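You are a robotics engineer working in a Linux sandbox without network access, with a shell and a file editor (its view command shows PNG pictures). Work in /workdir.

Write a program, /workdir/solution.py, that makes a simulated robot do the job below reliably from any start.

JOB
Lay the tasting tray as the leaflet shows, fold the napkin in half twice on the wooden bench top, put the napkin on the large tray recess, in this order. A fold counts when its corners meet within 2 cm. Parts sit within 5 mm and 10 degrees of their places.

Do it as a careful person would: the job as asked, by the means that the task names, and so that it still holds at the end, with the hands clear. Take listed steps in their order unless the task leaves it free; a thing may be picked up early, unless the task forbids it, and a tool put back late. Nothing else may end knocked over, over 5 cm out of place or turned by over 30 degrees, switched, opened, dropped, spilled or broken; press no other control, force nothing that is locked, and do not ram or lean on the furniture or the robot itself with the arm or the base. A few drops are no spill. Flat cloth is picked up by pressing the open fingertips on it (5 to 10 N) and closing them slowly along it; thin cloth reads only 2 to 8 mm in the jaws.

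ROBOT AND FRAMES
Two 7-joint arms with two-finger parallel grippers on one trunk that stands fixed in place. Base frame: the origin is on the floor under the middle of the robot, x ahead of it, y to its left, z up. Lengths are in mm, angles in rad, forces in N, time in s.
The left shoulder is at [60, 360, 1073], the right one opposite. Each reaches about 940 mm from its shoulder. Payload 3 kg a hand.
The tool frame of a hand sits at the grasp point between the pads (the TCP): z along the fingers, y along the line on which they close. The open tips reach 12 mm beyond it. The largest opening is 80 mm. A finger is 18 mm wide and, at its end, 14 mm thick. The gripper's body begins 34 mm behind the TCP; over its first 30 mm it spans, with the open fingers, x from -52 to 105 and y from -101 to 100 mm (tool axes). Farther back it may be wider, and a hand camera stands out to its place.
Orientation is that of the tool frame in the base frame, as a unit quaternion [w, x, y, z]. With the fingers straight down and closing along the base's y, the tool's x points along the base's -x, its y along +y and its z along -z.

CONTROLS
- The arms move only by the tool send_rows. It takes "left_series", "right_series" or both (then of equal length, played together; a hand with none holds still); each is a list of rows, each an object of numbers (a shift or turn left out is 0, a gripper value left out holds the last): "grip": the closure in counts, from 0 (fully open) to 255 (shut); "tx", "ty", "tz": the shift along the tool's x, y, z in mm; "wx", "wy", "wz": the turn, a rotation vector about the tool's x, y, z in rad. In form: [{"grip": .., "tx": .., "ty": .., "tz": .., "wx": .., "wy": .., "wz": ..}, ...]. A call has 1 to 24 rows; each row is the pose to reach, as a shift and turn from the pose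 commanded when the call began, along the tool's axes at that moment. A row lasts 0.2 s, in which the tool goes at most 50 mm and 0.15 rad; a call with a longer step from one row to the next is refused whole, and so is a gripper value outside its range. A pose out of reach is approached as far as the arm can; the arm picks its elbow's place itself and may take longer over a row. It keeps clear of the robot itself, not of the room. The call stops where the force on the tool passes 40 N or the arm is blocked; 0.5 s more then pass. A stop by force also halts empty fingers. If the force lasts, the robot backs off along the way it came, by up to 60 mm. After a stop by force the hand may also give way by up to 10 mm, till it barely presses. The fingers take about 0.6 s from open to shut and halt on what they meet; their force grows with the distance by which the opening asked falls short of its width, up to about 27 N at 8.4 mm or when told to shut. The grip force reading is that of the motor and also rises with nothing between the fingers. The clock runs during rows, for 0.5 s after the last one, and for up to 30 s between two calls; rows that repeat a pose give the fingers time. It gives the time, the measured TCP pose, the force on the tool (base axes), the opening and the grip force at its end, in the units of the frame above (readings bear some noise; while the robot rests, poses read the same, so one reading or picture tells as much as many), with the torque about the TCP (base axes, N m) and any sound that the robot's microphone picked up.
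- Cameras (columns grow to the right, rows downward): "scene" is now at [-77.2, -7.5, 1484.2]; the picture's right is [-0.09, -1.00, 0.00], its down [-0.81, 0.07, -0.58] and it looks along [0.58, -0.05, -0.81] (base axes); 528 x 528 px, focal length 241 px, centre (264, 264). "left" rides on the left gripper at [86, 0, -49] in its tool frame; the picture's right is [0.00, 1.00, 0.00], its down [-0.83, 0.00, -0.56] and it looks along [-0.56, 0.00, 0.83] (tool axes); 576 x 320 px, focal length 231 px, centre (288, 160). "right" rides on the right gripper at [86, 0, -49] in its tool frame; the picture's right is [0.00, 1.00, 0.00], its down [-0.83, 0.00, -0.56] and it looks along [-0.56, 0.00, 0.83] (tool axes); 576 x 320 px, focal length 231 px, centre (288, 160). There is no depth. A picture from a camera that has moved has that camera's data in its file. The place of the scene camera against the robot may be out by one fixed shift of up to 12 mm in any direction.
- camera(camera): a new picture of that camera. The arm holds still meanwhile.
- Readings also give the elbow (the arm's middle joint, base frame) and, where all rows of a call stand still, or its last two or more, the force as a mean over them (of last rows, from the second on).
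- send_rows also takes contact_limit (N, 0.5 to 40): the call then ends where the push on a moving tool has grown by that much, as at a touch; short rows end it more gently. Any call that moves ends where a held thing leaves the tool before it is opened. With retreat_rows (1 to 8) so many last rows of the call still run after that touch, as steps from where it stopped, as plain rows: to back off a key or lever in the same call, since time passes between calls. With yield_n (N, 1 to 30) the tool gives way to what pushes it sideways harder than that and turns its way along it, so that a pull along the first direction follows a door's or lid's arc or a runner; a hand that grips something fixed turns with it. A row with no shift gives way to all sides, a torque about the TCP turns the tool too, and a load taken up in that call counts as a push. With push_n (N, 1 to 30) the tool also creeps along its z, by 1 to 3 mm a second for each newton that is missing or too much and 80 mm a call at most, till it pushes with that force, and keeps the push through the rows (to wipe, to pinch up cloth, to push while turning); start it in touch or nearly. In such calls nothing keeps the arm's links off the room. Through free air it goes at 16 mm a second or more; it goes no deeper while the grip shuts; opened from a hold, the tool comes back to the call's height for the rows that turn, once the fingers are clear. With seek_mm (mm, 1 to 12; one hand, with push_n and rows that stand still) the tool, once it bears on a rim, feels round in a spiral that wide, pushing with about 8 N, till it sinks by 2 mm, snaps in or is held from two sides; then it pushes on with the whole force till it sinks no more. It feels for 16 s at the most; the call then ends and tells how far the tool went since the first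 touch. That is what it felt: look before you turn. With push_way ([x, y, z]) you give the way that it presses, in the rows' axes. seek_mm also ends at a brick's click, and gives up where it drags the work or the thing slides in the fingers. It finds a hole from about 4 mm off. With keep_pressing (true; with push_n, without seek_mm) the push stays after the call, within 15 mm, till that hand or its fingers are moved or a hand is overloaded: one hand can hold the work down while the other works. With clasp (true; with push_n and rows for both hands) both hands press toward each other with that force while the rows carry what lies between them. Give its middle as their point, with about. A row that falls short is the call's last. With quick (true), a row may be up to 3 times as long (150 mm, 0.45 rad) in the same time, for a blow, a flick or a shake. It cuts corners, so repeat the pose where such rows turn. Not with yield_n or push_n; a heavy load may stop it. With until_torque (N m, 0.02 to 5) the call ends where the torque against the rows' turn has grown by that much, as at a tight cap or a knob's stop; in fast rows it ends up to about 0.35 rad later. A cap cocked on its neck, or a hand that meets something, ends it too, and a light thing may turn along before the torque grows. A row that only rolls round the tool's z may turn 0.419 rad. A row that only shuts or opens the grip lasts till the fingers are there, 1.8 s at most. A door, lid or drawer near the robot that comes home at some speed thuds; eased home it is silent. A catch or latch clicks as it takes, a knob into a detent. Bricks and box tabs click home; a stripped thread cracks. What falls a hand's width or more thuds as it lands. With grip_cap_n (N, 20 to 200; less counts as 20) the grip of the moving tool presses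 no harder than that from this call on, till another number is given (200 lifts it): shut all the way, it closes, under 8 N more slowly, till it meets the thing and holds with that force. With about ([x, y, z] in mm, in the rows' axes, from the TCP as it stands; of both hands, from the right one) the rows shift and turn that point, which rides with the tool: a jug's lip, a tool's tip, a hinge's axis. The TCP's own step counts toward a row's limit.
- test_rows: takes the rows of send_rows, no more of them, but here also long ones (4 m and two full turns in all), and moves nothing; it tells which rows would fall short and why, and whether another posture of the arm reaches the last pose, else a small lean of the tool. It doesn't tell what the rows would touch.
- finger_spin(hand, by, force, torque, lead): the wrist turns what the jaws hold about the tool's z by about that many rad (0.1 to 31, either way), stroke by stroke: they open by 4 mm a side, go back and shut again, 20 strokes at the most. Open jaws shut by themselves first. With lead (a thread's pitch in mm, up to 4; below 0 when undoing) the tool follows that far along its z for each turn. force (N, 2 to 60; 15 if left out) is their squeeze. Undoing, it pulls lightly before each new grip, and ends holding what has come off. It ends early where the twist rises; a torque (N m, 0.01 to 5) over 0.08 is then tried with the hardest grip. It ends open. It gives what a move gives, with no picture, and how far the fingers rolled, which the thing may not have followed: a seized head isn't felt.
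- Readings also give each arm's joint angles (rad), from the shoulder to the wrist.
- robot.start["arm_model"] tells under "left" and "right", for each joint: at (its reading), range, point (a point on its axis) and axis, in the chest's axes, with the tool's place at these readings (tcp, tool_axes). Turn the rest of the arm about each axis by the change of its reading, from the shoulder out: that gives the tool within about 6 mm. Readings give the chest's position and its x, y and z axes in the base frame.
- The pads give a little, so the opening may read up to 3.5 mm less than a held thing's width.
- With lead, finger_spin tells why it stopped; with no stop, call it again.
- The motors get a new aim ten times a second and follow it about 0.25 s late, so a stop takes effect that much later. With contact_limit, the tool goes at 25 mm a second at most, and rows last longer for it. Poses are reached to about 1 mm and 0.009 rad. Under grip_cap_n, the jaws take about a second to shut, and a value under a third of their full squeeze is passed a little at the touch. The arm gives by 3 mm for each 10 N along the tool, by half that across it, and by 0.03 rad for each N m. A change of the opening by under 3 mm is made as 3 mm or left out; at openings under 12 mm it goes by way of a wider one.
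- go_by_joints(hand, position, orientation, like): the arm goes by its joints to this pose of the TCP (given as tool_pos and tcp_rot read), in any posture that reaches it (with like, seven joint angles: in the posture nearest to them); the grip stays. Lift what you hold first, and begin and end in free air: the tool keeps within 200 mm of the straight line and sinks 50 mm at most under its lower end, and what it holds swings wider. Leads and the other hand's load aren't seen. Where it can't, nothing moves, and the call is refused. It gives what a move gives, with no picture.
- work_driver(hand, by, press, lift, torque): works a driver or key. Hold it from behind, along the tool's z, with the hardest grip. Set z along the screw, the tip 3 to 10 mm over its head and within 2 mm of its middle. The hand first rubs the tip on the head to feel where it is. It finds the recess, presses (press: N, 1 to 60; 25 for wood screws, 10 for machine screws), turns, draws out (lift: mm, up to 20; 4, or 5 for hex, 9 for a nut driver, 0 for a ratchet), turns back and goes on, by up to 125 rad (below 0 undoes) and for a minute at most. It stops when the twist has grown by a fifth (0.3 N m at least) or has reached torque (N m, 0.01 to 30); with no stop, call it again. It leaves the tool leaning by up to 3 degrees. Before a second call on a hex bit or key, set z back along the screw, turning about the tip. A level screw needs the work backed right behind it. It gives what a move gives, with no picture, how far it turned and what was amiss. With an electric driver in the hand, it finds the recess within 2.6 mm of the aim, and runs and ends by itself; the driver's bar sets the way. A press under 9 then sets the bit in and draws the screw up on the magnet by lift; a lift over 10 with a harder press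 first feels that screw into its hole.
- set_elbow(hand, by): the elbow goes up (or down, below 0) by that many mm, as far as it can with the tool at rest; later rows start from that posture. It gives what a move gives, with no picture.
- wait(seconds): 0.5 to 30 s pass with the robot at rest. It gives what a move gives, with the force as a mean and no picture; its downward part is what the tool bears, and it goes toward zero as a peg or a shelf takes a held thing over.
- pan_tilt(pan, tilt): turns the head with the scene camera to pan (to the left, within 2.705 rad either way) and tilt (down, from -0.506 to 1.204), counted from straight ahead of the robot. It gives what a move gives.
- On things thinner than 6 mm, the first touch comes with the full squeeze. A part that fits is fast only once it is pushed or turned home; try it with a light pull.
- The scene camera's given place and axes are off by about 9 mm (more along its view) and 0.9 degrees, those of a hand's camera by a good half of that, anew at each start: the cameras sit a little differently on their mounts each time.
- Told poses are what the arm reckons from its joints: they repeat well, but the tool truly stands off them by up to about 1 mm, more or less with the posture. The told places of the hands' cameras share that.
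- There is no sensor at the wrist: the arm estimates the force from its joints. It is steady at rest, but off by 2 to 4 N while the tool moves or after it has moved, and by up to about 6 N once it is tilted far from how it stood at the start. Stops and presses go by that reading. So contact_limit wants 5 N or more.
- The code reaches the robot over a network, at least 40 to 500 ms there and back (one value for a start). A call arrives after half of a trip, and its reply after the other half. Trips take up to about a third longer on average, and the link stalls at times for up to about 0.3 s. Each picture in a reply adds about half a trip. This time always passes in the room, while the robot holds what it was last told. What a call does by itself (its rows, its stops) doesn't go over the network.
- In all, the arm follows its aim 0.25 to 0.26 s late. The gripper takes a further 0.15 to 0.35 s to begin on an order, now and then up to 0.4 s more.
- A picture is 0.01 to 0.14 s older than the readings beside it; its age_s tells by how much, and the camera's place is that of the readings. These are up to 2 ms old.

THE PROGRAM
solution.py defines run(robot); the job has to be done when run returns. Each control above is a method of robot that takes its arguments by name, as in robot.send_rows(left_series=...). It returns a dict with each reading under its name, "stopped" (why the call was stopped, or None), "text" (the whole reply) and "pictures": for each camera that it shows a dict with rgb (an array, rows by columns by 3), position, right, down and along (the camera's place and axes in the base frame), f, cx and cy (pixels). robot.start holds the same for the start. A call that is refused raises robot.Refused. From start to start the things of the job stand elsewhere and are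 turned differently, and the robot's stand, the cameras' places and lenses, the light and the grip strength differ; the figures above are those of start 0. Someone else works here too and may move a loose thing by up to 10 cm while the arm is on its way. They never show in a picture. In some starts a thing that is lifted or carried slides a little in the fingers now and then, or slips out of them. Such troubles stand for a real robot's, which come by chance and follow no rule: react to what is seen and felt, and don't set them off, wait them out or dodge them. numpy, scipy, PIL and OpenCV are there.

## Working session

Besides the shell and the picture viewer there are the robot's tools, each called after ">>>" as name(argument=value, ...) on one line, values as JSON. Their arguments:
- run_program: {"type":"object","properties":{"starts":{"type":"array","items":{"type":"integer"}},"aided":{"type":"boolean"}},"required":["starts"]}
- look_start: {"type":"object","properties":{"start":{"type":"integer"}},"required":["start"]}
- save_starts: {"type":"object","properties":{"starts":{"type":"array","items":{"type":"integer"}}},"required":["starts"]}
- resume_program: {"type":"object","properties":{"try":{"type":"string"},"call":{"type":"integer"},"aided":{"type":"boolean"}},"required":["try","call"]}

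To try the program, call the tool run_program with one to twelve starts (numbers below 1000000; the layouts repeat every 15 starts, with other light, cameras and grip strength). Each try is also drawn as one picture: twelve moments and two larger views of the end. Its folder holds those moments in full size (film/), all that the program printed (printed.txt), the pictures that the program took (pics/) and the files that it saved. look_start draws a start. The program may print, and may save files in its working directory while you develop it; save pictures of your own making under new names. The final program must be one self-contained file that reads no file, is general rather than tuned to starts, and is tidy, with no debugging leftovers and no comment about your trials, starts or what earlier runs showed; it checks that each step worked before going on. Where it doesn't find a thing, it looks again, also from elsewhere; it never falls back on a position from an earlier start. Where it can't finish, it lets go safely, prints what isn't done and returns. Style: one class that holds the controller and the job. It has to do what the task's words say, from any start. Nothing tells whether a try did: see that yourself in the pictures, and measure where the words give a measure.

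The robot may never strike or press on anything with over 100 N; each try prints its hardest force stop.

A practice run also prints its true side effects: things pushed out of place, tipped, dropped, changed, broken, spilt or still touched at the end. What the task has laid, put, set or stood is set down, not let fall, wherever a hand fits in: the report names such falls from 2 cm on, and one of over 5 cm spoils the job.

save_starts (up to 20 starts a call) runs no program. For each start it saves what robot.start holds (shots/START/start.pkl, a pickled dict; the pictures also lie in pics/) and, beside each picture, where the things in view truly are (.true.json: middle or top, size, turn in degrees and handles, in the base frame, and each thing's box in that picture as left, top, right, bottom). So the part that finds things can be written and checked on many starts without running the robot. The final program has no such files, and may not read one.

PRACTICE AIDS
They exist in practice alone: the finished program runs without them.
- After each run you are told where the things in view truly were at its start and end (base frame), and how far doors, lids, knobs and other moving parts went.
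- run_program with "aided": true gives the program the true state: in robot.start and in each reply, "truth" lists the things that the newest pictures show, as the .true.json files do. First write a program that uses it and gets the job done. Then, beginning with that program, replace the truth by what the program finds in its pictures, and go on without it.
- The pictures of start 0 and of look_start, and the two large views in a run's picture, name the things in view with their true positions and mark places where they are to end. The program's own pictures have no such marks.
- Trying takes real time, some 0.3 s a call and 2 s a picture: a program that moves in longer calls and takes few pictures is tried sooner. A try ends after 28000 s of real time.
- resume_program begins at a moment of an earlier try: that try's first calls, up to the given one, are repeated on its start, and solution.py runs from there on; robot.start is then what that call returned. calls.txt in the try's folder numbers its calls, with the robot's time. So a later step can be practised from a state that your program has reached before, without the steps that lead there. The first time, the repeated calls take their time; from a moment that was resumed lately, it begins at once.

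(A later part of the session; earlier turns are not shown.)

```bash
cd /workdir/dev; sed -n 260,500p p5_lay.py
```

```text
                end, end_frame = self.tool_for(there, turned, hold)
                end_frame = self.turn(turned[:, 1], -lean) @ end_frame
                if part.kind == "cake" and not relay:
                    extra += abs(self.heading(-end_frame[:, 0])) / 60
                if part.kind == "fork" and not relay:
                    extra += max(3 - self.clearance(end, end_frame, self.RELEASE_GAP["fork"], beside_goal), 0)
                options.append(Record(cost=cost + extra, hold=hold, pick=(place, frame), gap=gap, tight=room < 0,
                                      goal=(there, turned), lean=lean, end=(end, end_frame)))
        postures = {}

        def posture(pose, lift):
            key = np.round(np.r_[pose[0], pose[1].ravel()], 2).tobytes()
            if key not in postures:
                postures[key] = self.reaches(hand, *pose, lift)
            return postures[key]

        for plan in sorted((plan for plan in options if plan.cost < 35), key=lambda plan: plan.cost):
            first = posture(plan.pick, 70)
            if first is None or self.clearance(*plan.end, self.RELEASE_GAP[part.kind], beside_goal) < -0.5:
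                continue
            last = posture(plan.end, 45)
            if last is not None and abs(last[6] - first[6]) < 3.9:
                return plan
        return None

    # ------------------------------------------------------------------ picking and placing

    def holding(self, hand, part):
        return abs(self.gap(hand) - self.WIDTH[part.kind] + 1) < 4.5 and self.state[hand + "_grasp_force"] > 5

    def between_fingers(self, rot):
        """The steepest way up that runs between the fingers."""
        return self.unit(self.UP - rot[2, 1] * rot[:, 1])

    def pick(self, slot, hand, plan):
        """Takes hold of a part; tells whether it was still there and is now in the fingers."""
        part = self.loose[slot]
        place, rot = plan.pick
        up = self.between_fingers(rot)
        self.take_turn(hand)
        self.set_gap(hand, 80)
        if not self.travel(hand, place + 70 * up, rot):
            return False
        view = self.shoot(hand)
        if part.kind != "card":
            seen = self.fit_part(part, [view], self.LYING_SLACK[part.kind] * [1, 1, 0.1, 0.1, 0.1, 1], (4, 2))
            if (seen.support < 0.4 and not seen.pearls) or np.linalg.norm(seen.place - part.place) > 3.5:
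                return False
            place = place + (seen.place - part.place) / 2
        self.follow({hand: [(place + 50 * up, rot, plan.gap), (place + 45 * up, rot, plan.gap)]})
        self.settle(hand, place + 45 * up, rot)
        if not self.line(hand, place, rot, step=2.5, contact_limit=8) and self.pose(hand)[0][2] > place[2] + 4.5:
            self.line(hand, place + 70 * up, rot)
            return False
        self.set_gap(hand, 0, grip_cap_n=20)
        self.call("wait", seconds=0.5)
        if not self.holding(hand, part):
            self.set_gap(hand, plan.gap)
            self.line(hand, place + 70 * up, rot)
            return False
        here, frame = self.pose(hand)
        plan.hold = (plan.hold[0] + plan.hold[1] @ (frame.T @ (here - place) * [1, 0, 1]), plan.hold[1])
        return True

    def held_part(self, hand, part, hold):
        """A part with the pose that it has if it is still held so."""
        place, frame = self.pose(hand)
        rot = frame @ hold[1].T
        return Record(**{**vars(part), "place": place - rot @ hold[0], "rot": rot})

    def carrying_height(self, slot, hold, route):
        """How high the TCP must be along a route for the held part and the hand to clear the other parts."""
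        points = self.obstacles(slot, rim=False)
        points = points[self.to_tray(points)[:, 0] < 125]
        part = self.loose[slot]
        shape = (self.surface_points(part) - part.place) @ part.rot
        if part.kind == "fork":
            shape = np.r_[shape, shape + [54, 0, 0]]
        top, height = -np.inf, -np.inf
        for (start, first), (end, last) in zip(route, route[1:]):
            spin = Rotation.from_matrix(first.T @ last).as_rotvec()
            for t in np.linspace(0, 1, 3 + int(np.linalg.norm(end - start) / 20 + 5 * np.linalg.norm(spin))):
                place, rot = start + t * (end - start), first @ cv2.Rodrigues(t * spin)[0]
                offsets = (shape[::3] - hold[0]) @ hold[1] @ rot.T
                under = cKDTree(place[:2] + offsets[:, :2]).query(points[:, :2])[0] < 9
                near = np.linalg.norm(points[:, :2] - place[:2], axis=1) < 120
                top = max(top, points[under, 2].max(initial=-np.inf))
                height = max(height, points[near, 2].max(initial=self.bench + 14) + 8
                             + self.hand_depth(rot, boxes=slice(0, 2)))
        return max(height, top + 24 + hold[0][2] + self.STANCE[part.kind])

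    def carry(self, slot, hand, hold, place, rot):
        """Carries a held part to a pose of the tool, low and round what is in the way rather than over it."""
        here, frame = self.pose(hand)
        kind = self.loose[slot].kind
        on_bench = self.bench + hold[0][2] + self.STANCE[kind]
        halfway = frame @ cv2.Rodrigues(Rotation.from_matrix(frame.T @ rot).as_rotvec() / 2)[0]
        wrist = self.posture(hand, place, rot)
        if wrist is not None and abs(wrist[6] - self.joints(hand)[6]) > 2.2:
            change = np.degrees(wrist[6] - self.joints(hand)[6]) * np.sign(self.forward(hand, wrist)[3][6, 2])
            halfway = self.turn("z", change / 2) @ frame
        goal = self.to_tray(place)
        detours = [((here + place) / 2, halfway), (self.from_tray((-150, goal[1], 0)), halfway)]
        detours += [(self.from_tray((goal[0] - back, 55, 0)), turned) for back in (0, 12, 24) for turned in (rot, halfway)]
        options = []
        for via, turned in detours:
            height = max(self.carrying_height(slot, hold, [(here, frame), (via, turned), (place, rot)]),
                         here[2] + 8, on_bench + (27 if kind == "card" else 40))
            via = np.r_[via[:2], height]
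            short_turn = Rotation.from_matrix(frame.T @ turned).magnitude() < 2.2
            if not options or (short_turn and self.posture(hand, via, turned) is not None):
                options.append((height + 0.03 * np.linalg.norm([via - here, via - place], axis=1).sum(), via, turned))
        _, via, turned = min(options, key=lambda option: option[0])
        legs = [(via, turned), (np.r_[place[:2], max(via[2], place[2])], rot)]
        if kind == "card":
            # A card that is let fall topples, so it goes close over each level and steps up at each edge.
            line = np.linspace(here, via, 40)
            outside = np.cumprod((np.abs(self.to_tray(line)[:, :2]) > self.TRAY_HALF + [25, 52]).any(1)).sum()
            low = max(self.carrying_height(slot, hold, [(here, frame), (line[max(outside - 1, 0)], frame)]), here[2] + 10)
            legs = [(np.r_[line[outside - 1, :2], low], frame)] * int(outside > 1) + legs
            legs[-1][0][2] = max(legs[-1][0][2], via[2] + 8)
        for there, turned in legs:
            here, frame = self.pose(hand)
            if there[2] > here[2] + 2 and not self.line(hand, np.r_[here[:2], there[2]], frame, step=10):
                return False
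            if not self.line(hand, there, turned, step=22, swing=0.11):
                return False
        return True

    def put_down(self, slot, hand, plan, relay):
        """Carries a held part to its goal, sets it down there and lets go."""
        part, hold = self.loose[slot], plan.hold
        turned = self.turn("z", self.tray[3]).T @ plan.goal[1]

        def target(lift, shift=2.5):
            if plan.lean:
                place, rot = self.leaning_card(plan.lean, shift)
            else:
                place = plan.goal[0] if relay else self.seat(slot).place
                rot = self.turn("z", self.tray[3]) @ turned
            return self.tool_for(place + lift * rot[:, 2], rot, hold)

        if not self.carry(slot, hand, hold, *target(31)):
            raise self.Trouble(f"the way of the {part.name} was blocked")
        if not relay:
            self.track_tray(self.shoot(hand))
        self.settle(hand, *target(31), within=0.4)
        if not self.holding(hand, part):
            raise self.Trouble(f"the {part.name} slipped out of the fingers")
        self.line(hand, *target(1.0 if part.kind == "fork" else -0.5), step=1.3, contact_limit=7)
        here, frame = self.pose(hand)
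        upright = self.held_part(hand, part, hold).rot[:, 2]
        hold = (hold[0] + max((here - target(0)[0]) @ upright - 2.5, 0) * self.UP, hold[1])
        if plan.lean:
            # The foot's far edge rests on the slot's far rim: drawn back to the near wall, it drops in.
            here = here + self.turn("z", self.tray[3]) @ [-4.0, 0, 0.3]
            self.line(hand, here, frame, step=0.8)
            self.line(hand, here - 4.5 * upright, frame, step=0.6, contact_limit=7)
        self.set_gap(hand, self.RELEASE_GAP[part.kind])
        here, frame = self.pose(hand)
        self.loose[slot] = self.held_part(hand, part, hold)
        if plan.lean:
            self.loose[slot] = self.seat(slot)
            here = self.tool_for(self.seat(slot).place, self.seat(slot).rot, hold)[0]
            self.line(hand, here, frame, step=3)
        self.line(hand, here + 35 * self.UP, frame, step=8)
        self.line(hand, here + 60 * self.UP, frame)

    def check_seated(self, slot):
        """Looks whether a part sits in its hollow, and enters it as laid or loose."""
        seat = self.seat(slot)
        angles = ((-20, 12, 190), (20, 12, 190)) if seat.kind == "card" else ((-30, -5, 170), (30, -5, 170))
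        views = [self.look_at("right", seat.place, distance, yaw, pitch, (0, 12, 24)) for yaw, pitch, distance in angles]
        views = [view for view in views if view is not None]
        self.laid[slot] = seat
        if not views or not self.track_tray(views[-1]):
            self.refind_tray()
        seat = self.seat(slot)
        slack = np.array([8, 8, 2, 8, 8, 10.0]) if seat.kind != "fork" else np.array([8, 8, 3, 1, 6, 10.0])
        part = self.fit_part(seat, views, slack, (6, 3, 2, 2))
        top = self.SHAPES[seat.kind][0][2] * (part.rot[:, 2] - self.UP) * (seat.kind == "cake")
        off = (part.place + top - seat.place) @ seat.rot
        askew = np.degrees(Rotation.from_matrix(seat.rot.T @ part.rot).magnitude())
        seen = part.support > 0.45 or (part.kind == "cake" and part.pearls == len(views) > 0)
        self.report = (off, askew, part.support)
        if seen and np.abs(off[:2]).max() < 3.1 and abs(off[2]) < 2.5 and askew < 5.5:
            self.laid[slot] = part
            self.loose.pop(slot, None)
            return True
        del self.laid[slot]
        self.loose[slot] = part
        return False

    def let_go(self, hand):
        """Sets down whatever the hand still holds, opens it and lifts it clear."""
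        here, frame = self.pose(hand)
        if self.state[hand + "_grasp_force"] > 5 and self.gap(hand) > 0.5:
            self.line(hand, np.r_[here[:2], self.bench + self.hand_depth(frame) + 1], frame, step=5, contact_limit=7)
        self.set_gap(hand, min(self.gap(hand) + 14, 80))
        here, frame = self.pose(hand)
        self.line(hand, np.r_[here[:2], max(here[2], self.bench + 130)], frame, step=20)
        self.set_gap(hand, 80)

    def lay(self, slot):
        """Brings one part into its hollow, by way of the large recess where one grasp will not do."""
        for _ in range(7):
            self.inspect(slot)
            options = [(self.plan_move(slot, "right", False), "right", False)]
            if options[0][0] is None or options[0][0].tight:
                options += [(self.plan_move(slot, hand, True), hand, True) for hand in self.HANDS]
            options = [option for option in options if option[0] is not None]
            if not options:
                raise self.Trouble(f"the {slot} is out of reach")
            plan, hand, relay = min(options, key=lambda option: (option[0].tight, option[2], option[0].cost))
            if not self.pick(slot, hand, plan):
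                continue
            try:
                self.put_down(slot, hand, plan, relay)
            except self.Trouble:
                self.loose[slot] = self.held_part(hand, self.loose[slot], plan.hold)
                self.let_go(hand)
                continue
            if not relay and self.check_seated(slot):
                return
        raise self.Trouble(f"the {slot} does not sit in its place")

    def lay_tray(self, views):
        """The leaflet's steps: the four cakes, the card, the two forks."""
        for view in views:
            self.note_parts(view)
        for slot in self.CAKES + ("card",):
            if slot not in self.loose:
                self.search_for(slot)
        while cakes := [name for name in self.CAKES if name not in self.laid]:
            plans = {name: self.plan_move(name, "right", False) for name in cakes if name in self.loose}
            self.lay(min(cakes, key=lambda name: plans[name].cost if plans.get(name) else 99))
        for slot in ("card", "inner fork", "outer fork"):
            self.lay(slot)
```

```bash
cd /workdir/dev; cat p6_cloth.py p7_fold.py e_log.py e_cloth.py e_6.py e_lay.py build.py rb.py
```

```text
    # ------------------------------------------------------------------ seeing the napkin

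    def napkin_outline(self, view, height=2.0):
        """The napkin's outline on the bench, counter-clockwise at every millimetre, and which of its points
        are truly its rim rather than the picture's; or None."""
        low = np.array([480.0, self.tray[1] - 100])
        pixels = self.project(view, self.grid(low, low + [560, 900], 1.0, self.bench + height))
        seen = self.sample(view.clear, pixels) > 0.99
        cloth = (self.sample(self.likeness(view, "napkin"), pixels) > 0.5) & seen
        cloth = cv2.morphologyEx(cloth.astype(np.uint8), cv2.MORPH_OPEN, np.ones((3, 3), np.uint8))
        cloth = cv2.morphologyEx(cloth, cv2.MORPH_CLOSE, np.ones((5, 5), np.uint8))
        contours = cv2.findContours(cloth, cv2.RETR_EXTERNAL, cv2.CHAIN_APPROX_NONE)[0]
        contour = max(contours, key=cv2.contourArea, default=None)
        if contour is None or cv2.contourArea(contour) < 1500:
            return None
        cells = ndimage.gaussian_filter1d(contour[:, 0, ::-1].astype(float), 1.5, axis=0, mode="wrap")
        run = np.r_[0, np.cumsum(np.linalg.norm(np.diff(cells, axis=0), axis=1))]
        cells = np.stack([np.interp(np.arange(run[-1]), run, column) for column in cells.T], -1)
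        inner = ndimage.binary_erosion(seen, iterations=4)
        return Record(points=low + cells, sure=inner[tuple(np.round(cells).astype(int).T)],
                      area=cv2.contourArea(contour))

    def corner_at(self, outline, index, legs=(8, 40)):
        """The corner at an outline's point: its tip, the way into the cloth, and its opening angle."""
        tip = outline.points[index]
        before, after = (np.take(outline.points, index + side * np.arange(*legs), 0, mode="wrap") for side in (-1, 1))
        ways = self.unit([before.mean(0) - tip, after.mean(0) - tip])
        left = (ways[1] - ways[0])[::-1] * [-1, 1]
        inward = self.unit(ways.sum(0) * np.sign(ways.sum(0) @ left) + self.unit(left))
        return Record(tip=tip, inward=inward, opening=(self.heading(ways[0]) - self.heading(ways[1])) % 360,
                      sure=bool(np.take(outline.sure, index + np.arange(-25, 26), mode="wrap").all()), index=index)

    def farthest_corner(self, outline, way):
        return self.corner_at(outline, int(np.argmax(outline.points @ np.asarray(way, float)[:2])))

    # ------------------------------------------------------------------ handling cloth

    def level(self, yaw):
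        return self.turn("z", yaw)[:2, 0]

    def over_bench(self, point, height):
        return np.r_[point[:2], self.bench + height]

    def reaching(self, hand, place, yaw, lean=0.0):
        """A pose with the fingers down, leaning away from the shoulder as far as it takes to get there."""
        place = np.asarray(place, float)
        outward = (place - self.forward(hand, self.joints(hand))[2][1]) * [1, 1, 0]
        for angle in (0, 8, 16, 24, 32, 42, 52):
            rot = self.turn(np.cross(outward, self.UP), max(angle, lean)) @ self.facing(yaw)
            if self.posture(hand, place + 8 * self.unit(outward), rot) is not None:
                break
        return place, rot

    def pinching_pose(self, hand, point, yaws, gap):
        """The first pose within reach that has both fingertips on the bench around a point, or None."""
        for pitch, yaw in itertools.product((0, 8, -8, 15, -15, 22, 30), yaws):
            rot = self.facing(yaw, pitch)
            place = self.over_bench(point, self.hand_depth(rot, gap, slice(2, None))) - rot[:, 2] * [8, 8, 0]
            if all(self.posture(hand, place + shift, rot) is not None for shift in ([4, 0, -6], [0, 0, 60])):
                return place, rot
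        return None

    def has_cloth(self, hand):
        return 0.6 < self.gap(hand) < 16

    def pinch(self, hand, point, yaws, gap, drift=0.0):
        """Presses the open fingertips on the cloth, closes them slowly and tells whether they hold it.
        The hand drifts by that share of each finger's stroke along the tool's y meanwhile."""
        pose = self.pinching_pose(hand, point, yaws, gap)
        if pose is None:
            return False
        place, rot = pose
        self.set_gap(hand, gap)
        if not (self.travel(hand, place + 45 * self.UP, rot) and self.line(hand, place + 10 * self.UP, rot, step=12)):
            return False
        self.line(hand, place - 6 * self.UP, rot, step=1.5, contact_limit=6)
        gaps = np.linspace(gap, 0, int(gap / 6) + 1)
        rows = [{}, {}] + [{"grip": self.counts(g), "ty": drift * (gap - g) / 2} for g in gaps]
        self.call("send_rows", **{hand + "_series": rows}, push_n=7)
        return self.has_cloth(hand)

    def pinch_rim(self, hand, corner, depth=18.0, gap=44.0):
        """Pinches up a ridge that runs from a point of the outline into the cloth."""
        yaw = self.heading(corner.inward)
        return self.pinch(hand, corner.tip + depth * corner.inward, [yaw, yaw + 180], gap)

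    def release(self, *hands, gap=30.0):
        rows = [{"grip": self.counts(g)} for g in np.linspace(10, gap, 4)]
        self.call("send_rows", **{hand + "_series": rows for hand in hands})
        self.follow({hand: [(self.pose(hand)[0] + 50 * self.UP, self.pose(hand)[1])] for hand in hands}, step=12)

    def yaw_of(self, hand):
        return self.heading(self.pose(hand)[1][:, 1]) - 90

    def lead(self, step=18.0, **paths):
        """Takes hands that hold cloth through stations (point, height, yaw), and sees that they still hold it."""
        done = self.follow({hand: [self.reaching(hand, self.over_bench(point, height), yaw) for point, height, yaw in path]
                            for hand, path in paths.items()}, step=step)
        if not all(self.has_cloth(hand) for hand in paths):
            raise self.Trouble("the napkin slipped out of the fingers")
        if not done:
            raise self.Trouble("a hand that held the napkin was stopped")

    def see_corner(self, hand, near, yaw):
        """A close look at the corner that points towards a hand that faces this way."""
        view = self.look_at(hand, self.over_bench(near, 0), 230, yaw, -15, (0, 10, 20, 30, 40))
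        outline = view and self.napkin_outline(view)
        if not outline:
            raise self.Trouble("the napkin's corner is not where it was laid")
        return self.farthest_corner(outline, -self.level(yaw))
    # ------------------------------------------------------------------ spreading the napkin

    SIDE = 300.0

    def spot(self, along, across):
        """A point of the folding place: along the way that the napkin is drawn out, and to the left of it."""
        return self.lane.middle + along * self.level(self.lane.yaw) + across * self.level(self.lane.yaw + 90)

    def lead_both(self, stations, span, across=0.0, step=18.0):
        """Takes both hands through stations (along, height) of the folding place, a span apart."""
        self.lead(step, **{hand: [(self.spot(along, across + side * span / 2), height, self.lane.yaw - 45 * side)
                                  for along, height in stations] for hand, side in zip(self.HANDS, (1, -1))})

    def raise_both(self, along, height, span, across=0.0):
        """Lifts what both hands hold, never farther apart than the span, until it hangs between them."""
        paths = {}
        for hand, side in zip(self.HANDS, (1, -1)):
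            here = self.pose(hand)[0]
            paths[hand] = [(here[:2], max(here[2] - self.bench, 70), self.yaw_of(hand)),
                           (self.spot(along, across + side * span / 2), height, self.lane.yaw - 45 * side)]
        self.lead(**paths)
        self.call("wait", seconds=1.0)

    def survey_napkin(self):
        self.park("right")
        view = self.look_at("left", self.over_bench(self.spot(90, 0), 0), 380, 0, -15, (0, 10, 20))
        return self.napkin_outline(view)

    def rim_holds(self, outline):
        """Points of the outline a hand's width from its sharpest corners, the best first."""
        count = len(outline.points)
        corners = sorted((self.corner_at(outline, i, (8, 60)) for i in range(0, count, 3)), key=lambda c: abs(c.opening - 88))
        for corner in corners:
            pair = [self.corner_at(outline, (corner.index + side * 90) % count, (5, 25)) for side in (-1, 1)]
            yield from sorted(pair, key=lambda c: c.tip[0])

    def take_two_corners(self, outline):
        """From any heap, gets two neighbouring corners into the hands. Hung from a point of its rim, the napkin
        trails its farthest corner when it is drawn out; hung from both, it trails a neighbour of that corner."""
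        hold = next(c for c in self.rim_holds(outline) if self.pinching_pose("left", c.tip + 18 * c.inward, [self.heading(c.inward)], 50))
        if not self.pinch_rim("left", hold, 16, 50):
            raise self.Trouble("the pinch at the napkin's rim caught nothing")
        start = self.spot(45, -205)
        self.lead(left=[(self.pose("left")[0], 70, self.yaw_of("left")), (self.spot(80, -60), 430, 0), (start, 420, 45)], step=25)
        self.call("wait", seconds=1.0)
        self.lead(left=[(self.spot(85, 160), 90, 45)], step=15)
        corner = self.see_corner("right", self.spot(60, -110), 45)
        if not self.pinch_rim("right", corner):
            raise self.Trouble("the pinch at the napkin's first corner caught nothing")
        span = np.linalg.norm(self.pose("left")[0] - self.pose("right")[0]) + 5
        self.raise_both(-80, 290, span, 10)
        self.lead_both([(190, 110)], span, 10, 15)
        self.lead(left=[(self.spot(200, 10 + span / 2 - 40), 45, self.lane.yaw - 45)])
        self.release("left")
        corner = self.see_corner("left", self.spot(50, 20), self.lane.yaw)
        if not self.pinch_rim("left", corner):
            raise self.Trouble("the pinch at the napkin's second corner caught nothing")

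    def draw_out(self):
        """Lets the napkin hang from two corners and lays its lower half on the folding place."""
        span = self.SIDE - 28
        self.raise_both(-35, 305, span)
        self.lead_both([(65, 235), (175, 145)], span, step=12)
        return span

    def lay_open(self):
        span = self.draw_out()
        self.lead_both([(195, 90), (195, 35)], span - 10)
        self.release(*self.HANDS)

    def take_near_corners(self):
        corners = {}
        for hand, side in zip(self.HANDS, (1, -1)):
            corners[hand] = self.see_corner(hand, self.spot(25, side * 125), self.lane.yaw - 45 * side)
        for hand in self.HANDS:
            if not self.pinch_rim(hand, corners[hand]):
                raise self.Trouble("the pinch at a corner caught nothing")

    def first_fold(self):
        span = self.draw_out()
        self.lead_both([(170, 130), (65, 65)], span, step=12)
        paths = {}
        for hand, side in zip(self.HANDS, (1, -1)):
            yaw = self.lane.yaw - 45 * side
            corner = self.farthest_corner(self.napkin_outline(self.shoot(hand)), -self.level(yaw))
            paths[hand] = [(corner.tip + 17 * self.level(yaw), height, yaw) for height in (40, 19)]
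        self.lead(8, **paths)
        self.release(*self.HANDS)


import pickle, traceback, time, os
np.set_printoptions(precision=1, suppress=True, linewidth=170)
class Dev(TastingJob):
    out = None
    def log(self, *a):
        if Dev.out is None: Dev.out = open('log.txt', 'w')
        print('%.0f' % self.state['clock'], *a, file=Dev.out, flush=True)
    def shoot(self, hand):
        o = self.robot.camera(camera=hand)
        v = self.as_view(hand, o['pictures'][hand], self.pose(hand), self.gap(hand))
        v.truth = o.get('truth', [])
        self.last_truth = v.truth
        self.shots = getattr(self, 'shots', [])
        import inspect
        tag = '/'.join(f.function for f in inspect.stack()[1:5] if f.function not in ('look_at', 'wrapped', 'run', '<listcomp>', '<module>', '_run_code', '_run_module_as_main'))
        v.index = len(self.shots)
        self.shots.append(dict(hand=hand, pic=o['pictures'][hand], tool=v.tool, gap=v.gap, truth=v.truth, tag=tag, clock=self.state['clock'],
                               tray=None if self.tray is None else self.tray.copy(), other=self.pose('left' if hand == 'right' else 'right')))
        nap = [t for t in v.truth if t['name'] == 'napkin']
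        if nap and getattr(self, 'show_napkin', False): self.log('   shot', v.index, hand, tag, np.array(nap[0]['own_corners']).astype(int).tolist(), nap[0]['lies_open'])
        return v
    def call(self, control, **a):
        ok = super().call(control, **a)
        if not ok: self.log('  STOP', self.state['stopped'][:70].replace('the force on the tool','F').replace('stopped in ','').replace('changed by as much as','chg'), 'z', [(round(float(self.pose(h)[0][2]),1), self.state[h+'_force']) for h in self.HANDS if h+'_series' in a])
        extra = [x for x in self.state['text'].split('\n') if not x.startswith(('left', 'right', 'chest', 'head', 'clock', 'stopped'))]
        extra = [x for x in extra if x.strip() and 'stops so far' not in x and 'picture' not in x]
        if extra: self.log('  TEXT', str(extra)[:160])
        return ok
    def truth_of(self, part):
        key = {'cake': 'petit', 'fork': 'fork', 'card': 'card'}[part.kind]
        c = part.place + (27 * part.rot[:, 0] if part.kind == 'fork' else -4.4 * part.rot[:, 2] if part.kind == 'card' else 0)
        T = [t for t in self.last_truth if key in t['name']]
        if not T: return ''
        t = min(T, key=lambda t: np.linalg.norm(t['centre'] - c))
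        return 'err %s yaw %.0f tilt %s/%.0f' % (c - t['centre'], self.wrap(self.heading(part.rot[:, 0]) - t['yaw'] - 90, 90), t['tilt'], np.degrees(np.arccos(min(1, part.rot[2, 2]))))
    def inspect(self, slot):
        p = super().inspect(slot); self.log('inspect', slot, p.place, '%.2f' % p.support, self.truth_of(p)); return p
    def search_for(self, slot):
        self.log('search', slot); super().search_for(slot)
    def pick(self, slot, hand, plan):
        ok = super().pick(slot, hand, plan)
        self.log('pick', slot, hand, ok, 'cost %.1f' % plan.cost, plan.hold[0], 'pitch %.0f' % np.degrees(np.arcsin(plan.hold[1][2, 0])), 'lean', plan.lean, 'gap', self.gap(hand), self.state[hand + '_grasp_force']); return ok
    def put_down(self, slot, hand, plan, relay):
        try: super().put_down(slot, hand, plan, relay)
        except self.Trouble as e: self.log('TROUBLE', e); raise
    def carry(self, slot, hand, hold, place, rot):
        ok = super().carry(slot, hand, hold, place, rot)
        if 'truth' in self.robot.start:
            self.shoot(hand); self.log('  carried', slot, ok, self.gap(hand), self.truth_of(self.held_part(hand, self.loose[slot], hold)))
        return ok
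    def set_gap(self, hand, gap, rows=1, **k):
        if gap == 14 and 'truth' in self.robot.start:
            self.shoot(hand); t=[t for t in self.last_truth if 'card' in t['name']]
            if t: self.log('  card before release', self.to_tray(t[0]['centre']), t[0]['tilt'], self.to_tray(self.pose(hand)[0]))
        return super().set_gap(hand, gap, rows, **k)
    def follow(self, paths, **k):
        ok = super().follow(paths, **k)
        if not ok and not self.state['stopped']: self.log('  SHORT', {h: (self.pose(h)[0], p[-1][0], self.joints(h)) for h, p in paths.items()})
        return ok
    def check_seated(self, slot):
        ok = super().check_seated(slot); self.log('seated', slot, ok, self.report[0], '%.1f %.2f' % self.report[1:], self.truth_of(self.laid[slot] if ok else self.loose[slot])); return ok
    def dump(self):
        pickle.dump(dict(shots=getattr(self, 'shots', []), mount=self.mount, tray=self.tray, wood=self.wood, laid=self.laid, extra=getattr(self, 'extra', None), model=self.model, more=getattr(self, 'more', {})), open('dump.pkl', 'wb'))


class Cl(Dev):
    show_napkin = True
    def pinch(self, hand, point, yaws, gap, **k):
        ok = super().pinch(hand, point, yaws, gap, **k)
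        p, R = self.pose(hand)
        self.log('pinch', hand, ok, p, 'yaw %.0f pitch %.0f' % (self.yaw_of(hand), np.degrees(np.arcsin(-R[2, 0]))), 'gap', gap, '->', self.gap(hand))
        self.shoot(hand)
        return ok
    def farthest_corner(self, o, way):
        c = super().farthest_corner(o, way); self.log('corner', c.tip, '%.0f open %.0f' % (self.heading(c.inward), c.opening), c.sure); return c
    def raise_both(self, *a):
        super().raise_both(*a); self.log('raised', a, [self.pose(h)[0] for h in self.HANDS]); self.shoot('left'); self.shoot('right')
    def call(self, control, **a):
        if 'contact_limit' in a and self.laid and len(self.laid) == 7:
            return TastingJob.call(self, control, **a)
        return super().call(control, **a)
    def true_lane(self):
        t = [t for t in self.robot.camera(camera='scene')['truth'] if 'bench' in t['name']][0]
        self.by = [t[k] for k in ('top', 'centre') if k in t][0][1]
        self.lane = Record(middle=np.array([695., self.by - 74]), yaw=-42.)
        self.more = dict(lane=self.lane, by=self.by)


def run(robot):
    j = Cl(robot); j.show_napkin = False
    try:
        j.lay_tray(j.calibrate())
        j.log('LAID'); j.show_napkin = True
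        j.true_lane()
        j.take_two_corners(j.survey_napkin())
        j.lay_open()
        j.survey_napkin()
        j.take_near_corners()
        j.first_fold()
        j.survey_napkin()
    except Exception:
        j.log(traceback.format_exc())
    j.dump()


def run(robot):
    j = Dev(robot)
    try:
        j.lay_tray(j.calibrate())
        j.park('right')
        j.log('LAID')
    except Exception:
        j.log(traceback.format_exc())
    j.dump()
import sys,glob,os
# build.py [experiment file]  -> /workdir/solution.py
here=os.path.dirname(os.path.abspath(__file__))
def source():
    return ''.join(open(f).read() for f in sorted(glob.glob(here+'/p[0-9]*_*.py')))
def module():
    g={}; exec(compile(source(),'job','exec'),g); return g
if __name__=='__main__':
    s=source().rstrip('\n')+'\n'
    tail=''.join(open(f).read() for f in sys.argv[1:]) if len(sys.argv)>1 else '\n\ndef run(robot):\n    TastingJob(robot).work()\n'
    open('/workdir/solution.py','w').write(s+tail)
    compile(s+tail,'solution','exec')
# rb.py RUN e_x.py... : dev build with the state of RUN's dump embedded, for resume_program
import sys,pickle,base64,glob,build,os
d=sorted(glob.glob('/workdir/runs/'+sys.argv[1]))[-1]
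D=pickle.load(open(d+'/dump.pkl','rb')); s=int(d.split('start')[-1].split('_')[0])%15
D.pop('shots'); D.pop('extra',None)
D['model']=D.get('model') or pickle.load(open('/workdir/shots/%d/start.pkl'%s,'rb'))['arm_model']
src=build.source().rstrip('\n')+'\n'+open('e_log.py').read()+'''
import base64
def resumed(robot, cls=None):
    D = pickle.loads(base64.b64decode(%r))
    robot.start.setdefault('arm_model', D['model'])
    j = (cls or Dev)(robot)
    j.mount, j.tray, j.wood, j.laid = D['mount'], D['tray'], D['wood'], D['laid']
    for k, v in D.get('more', {}).items(): setattr(j, k, v)
    return j
'''%base64.b64encode(pickle.dumps(D)).decode()+''.join(open(f).read() for f in sys.argv[2:])
open('/workdir/solution.py','w').write(src); compile(src,'s','exec')
print(os.path.basename(d),open(d+'/calls.txt').read().strip().split('\n')[-1])
```

View /workdir/start0/pics/000_scene.png

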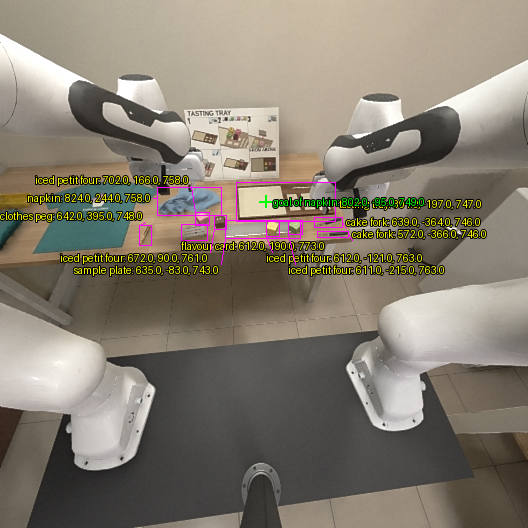

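```bash
cd /workdir/dev; cat lg.sh nl.sh hh.py dd.py ns.py seq.py; ls ../runs | tail -20; ls ../runs/018_start3; cat ../runs/018_start3/printed.txt | head -20
```

```text
#!/bin/bash
# lg.sh RUN [maxlines] : only the unusual lines
for d in $(ls -d /workdir/runs/$1* | sort -V); do echo "== $(basename $d)"; python3 - $d/log.txt ${2:-40} <<'PY'
import sys,re
n=0
for l in open(sys.argv[1]):
    if re.match(r'  File|    |$',l.rstrip()) or 'Traceback' in l or 'search card' in l: continue
    m=re.search(r'err \[(.*?)\] yaw (-?\d+) tilt (\d+)/(\d+)',l)
    if m and 'False' not in l:
        e=max(abs(float(x)) for x in m.group(1).split())
        if e<2.5 and abs(int(m.group(2)))<3 and abs(int(m.group(3))-int(m.group(4)))<6: continue
    if re.search('pick .* True',l): continue
    print(l.rstrip()[:150]); n+=1
    if n>=int(sys.argv[2]): break
PY
done
# nl.sh RUNPREFIX : the napkin part of the logs, short
for d in /workdir/runs/$1*; do echo "== $(basename $d)"; grep -q LAID $d/log.txt || tail -4 $d/log.txt | cut -c1-200; sed -n '/LAID/,$p' $d/log.txt | grep -E "${2:-pinch |corner |Trouble|Error|SHORT|STOP|survey}" | grep -v "shot.*pinch" | grep -v "see_corner" | sed 's/, /,/g; s/  */ /g' | cut -c1-170; done
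from dd import *
import glob
ims=[];lab=[]
for run in ('018_start0','018_start14','018_start7'):
    j,V=dump(run)
    S=[v for v in V if v.tag.startswith('carry')]
    for v in S[-4:] if run!='018_start0' else S[-4:]:
        ims.append(v.rgb.astype(np.uint8)[::-1,::-1].copy()); lab.append('%s %d'%(run,v.index))
sheet(ims,4,'/tmp/a.png',lab,0.62)
import build,pickle,numpy as np,cv2,glob
from tl import *
from types import SimpleNamespace as N
np.set_printoptions(precision=1,suppress=True,linewidth=170)
J=build.module()['TastingJob']
start=pickle.load(open('/workdir/shots/0/start.pkl','rb'))
def dump(run):
    d=pickle.load(open(sorted(glob.glob('/workdir/runs/'+run))[-1]+'/dump.pkl','rb'))
    j=J(N(start=start)); j.mount=d['mount']; j.tray=d['tray']; j.wood=d['wood']; j.extra=d.get('extra')
    V=[]
    for i,s in enumerate(d['shots']):
        v=j.as_view(s['hand'],s['pic'],s['tool'],s['gap']); v.truth=s['truth']; v.tag=s['tag']; v.index=i; v.clock=s['clock']; v.tray=s['tray']; v.other=s['other']; V.append(v)
    return j,V
def zoom(v,box=None,s=3):
    im=v.rgb.astype(np.uint8)
    im=cv2.resize(im,None,fx=s,fy=s,interpolation=cv2.INTER_CUBIC)
    return im
def dots(im,px,s,c,r=1):
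    for p in np.reshape(px,(-1,2)):
        if np.isfinite(p).all(): cv2.circle(im,(int(round((p[0]+.5)*s)),int(round((p[1]+.5)*s))),r,c,-1)
import sys,glob
from dd import *
# ns.py RUNPREFIX cols scale [tagfilter] : napkin-phase pictures of all starts
ims=[];lab=[]
for d in sorted(glob.glob('/workdir/runs/'+sys.argv[1]+'*')):
    name=d.split('/')[-1]
    j,V=dump(name)
    L=[l for l in open(d+'/log.txt') if 'LAID' in l]
    t0=float(L[0].split()[0]) if L else (0 if len(V)<1 or 'calibrate' not in V[0].tag else 1e9)
    for v in V:
        if v.clock>=t0 and (len(sys.argv)<5 or any(k in v.tag for k in sys.argv[4:])):
            im=v.rgb.astype(np.uint8)
            ims.append(im[::-1,::-1].copy()); lab.append('%s %d t%.0f %s %s'%(name[9:],v.index,v.clock,v.hand[0],v.tag[:26]))
sheet(ims,int(sys.argv[2]),'/tmp/a.png',lab,float(sys.argv[3]))
import sys
from dd import *
# seq.py run from to cols scale [step]
j,V=dump(sys.argv[1]); a,b=float(sys.argv[2]),float(sys.argv[3])
S=[v for v in V if a<=v.clock<=b][::int(sys.argv[6]) if len(sys.argv)>6 else 1]
ims=[]
for v in S:
    im=v.rgb.astype(np.uint8)
    if v.axes[2,1]+v.axes[0,1]*0.5>0: im=im[::-1,::-1]
    ims.append(im.copy())
sheet(ims,int(sys.argv[4]),'/tmp/a.png',['%d t%.0f %s %s'%(v.index,v.clock,v.hand[0],v.tag[:22]) for v in S],float(sys.argv[5]))
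010_start13
010_start4
010_start5
010_start6
010_start9
011_start9
012_start9
013_start9
014_start9
015_start9
016_start9
017_start9
018_start0
018_start1
018_start11
018_start14
018_start3
018_start5
018_start7
018_start8
calls.txt
dump.pkl
film
film.png
log.txt
pics
printed.txt
solution.py
```

```bash
cd /workdir/runs; for d in 009* 010* 018*; do grep -H -A3 -E "carried" $d/log.txt | awk -v d=$d '/carried/{ if (match($0,/err \[[^]]*\]/)) { s=substr($0,RSTART+5,RLENGTH-6); n=split(s,a," "); m=0; for(i=1;i<=n;i++){v=a[i]<0?-a[i]:a[i]; if(v>m)m=v}; if(m>5) print $0 } else print $0 }'; done | cut -c1-150; grep -l -r "fell\|fall" --include=*.txt . | head
```

```text
009_start0/log.txt:286   carried raspberry True 39.8 err [-0.8  0.5  7.1] yaw -0 tilt 1/0
009_start1/log.txt:264   carried lemon False 28.6 err [14.7  4.1 32.8] yaw -3 tilt 15/0
009_start1/log.txt:433   carried card True 1.6 err [ 2.2 -5.3 29.4] yaw -0 tilt 0/0
009_start4/log.txt:83   carried lemon False 25.7 err [24.4 -6.4 28.9] yaw -11 tilt 10/0
009_start4/log.txt:211   carried raspberry True 39.1 err [-0.   0.4 12.7] yaw 0 tilt 1/0
010_start1/log.txt:208   carried chocolate True 39.4 err [-0.2  0.1 18.3] yaw -0 tilt 1/0
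010_start4/log.txt:482   carried outer fork False 4.9 err [ 1.2 -8.4 44.4] yaw 0 tilt 0/0
018_start0/log.txt:117   carried pistachio True 38.8 err [-0.   0.3 10.5] yaw -0 tilt 1/0
018_start0/log.txt:398   carried card True 1.4 err [-7.3 -9.9 24.7] yaw -1 tilt 17/17
018_start1/log.txt:523   carried outer fork False 0.0 err [15.3 -5.  29.3] yaw -25 tilt 2/0
018_start14/log.txt:416   carried inner fork True 11.4 err [-28.1   0.1  -0.7] yaw -0 tilt 0/0
018_start3/log.txt:347   carried inner fork False 0.0 err [  3.6 -22.2  52.9] yaw 6 tilt 180/0
018_start7/log.txt:357   carried card False 0.0 err [  1.2 -31.5  27.7] yaw -1 tilt 7/0
018_start7/log.txt:447   carried inner fork False 0.0 err [  6.  -21.6  54.1] yaw -7 tilt 3/0
```

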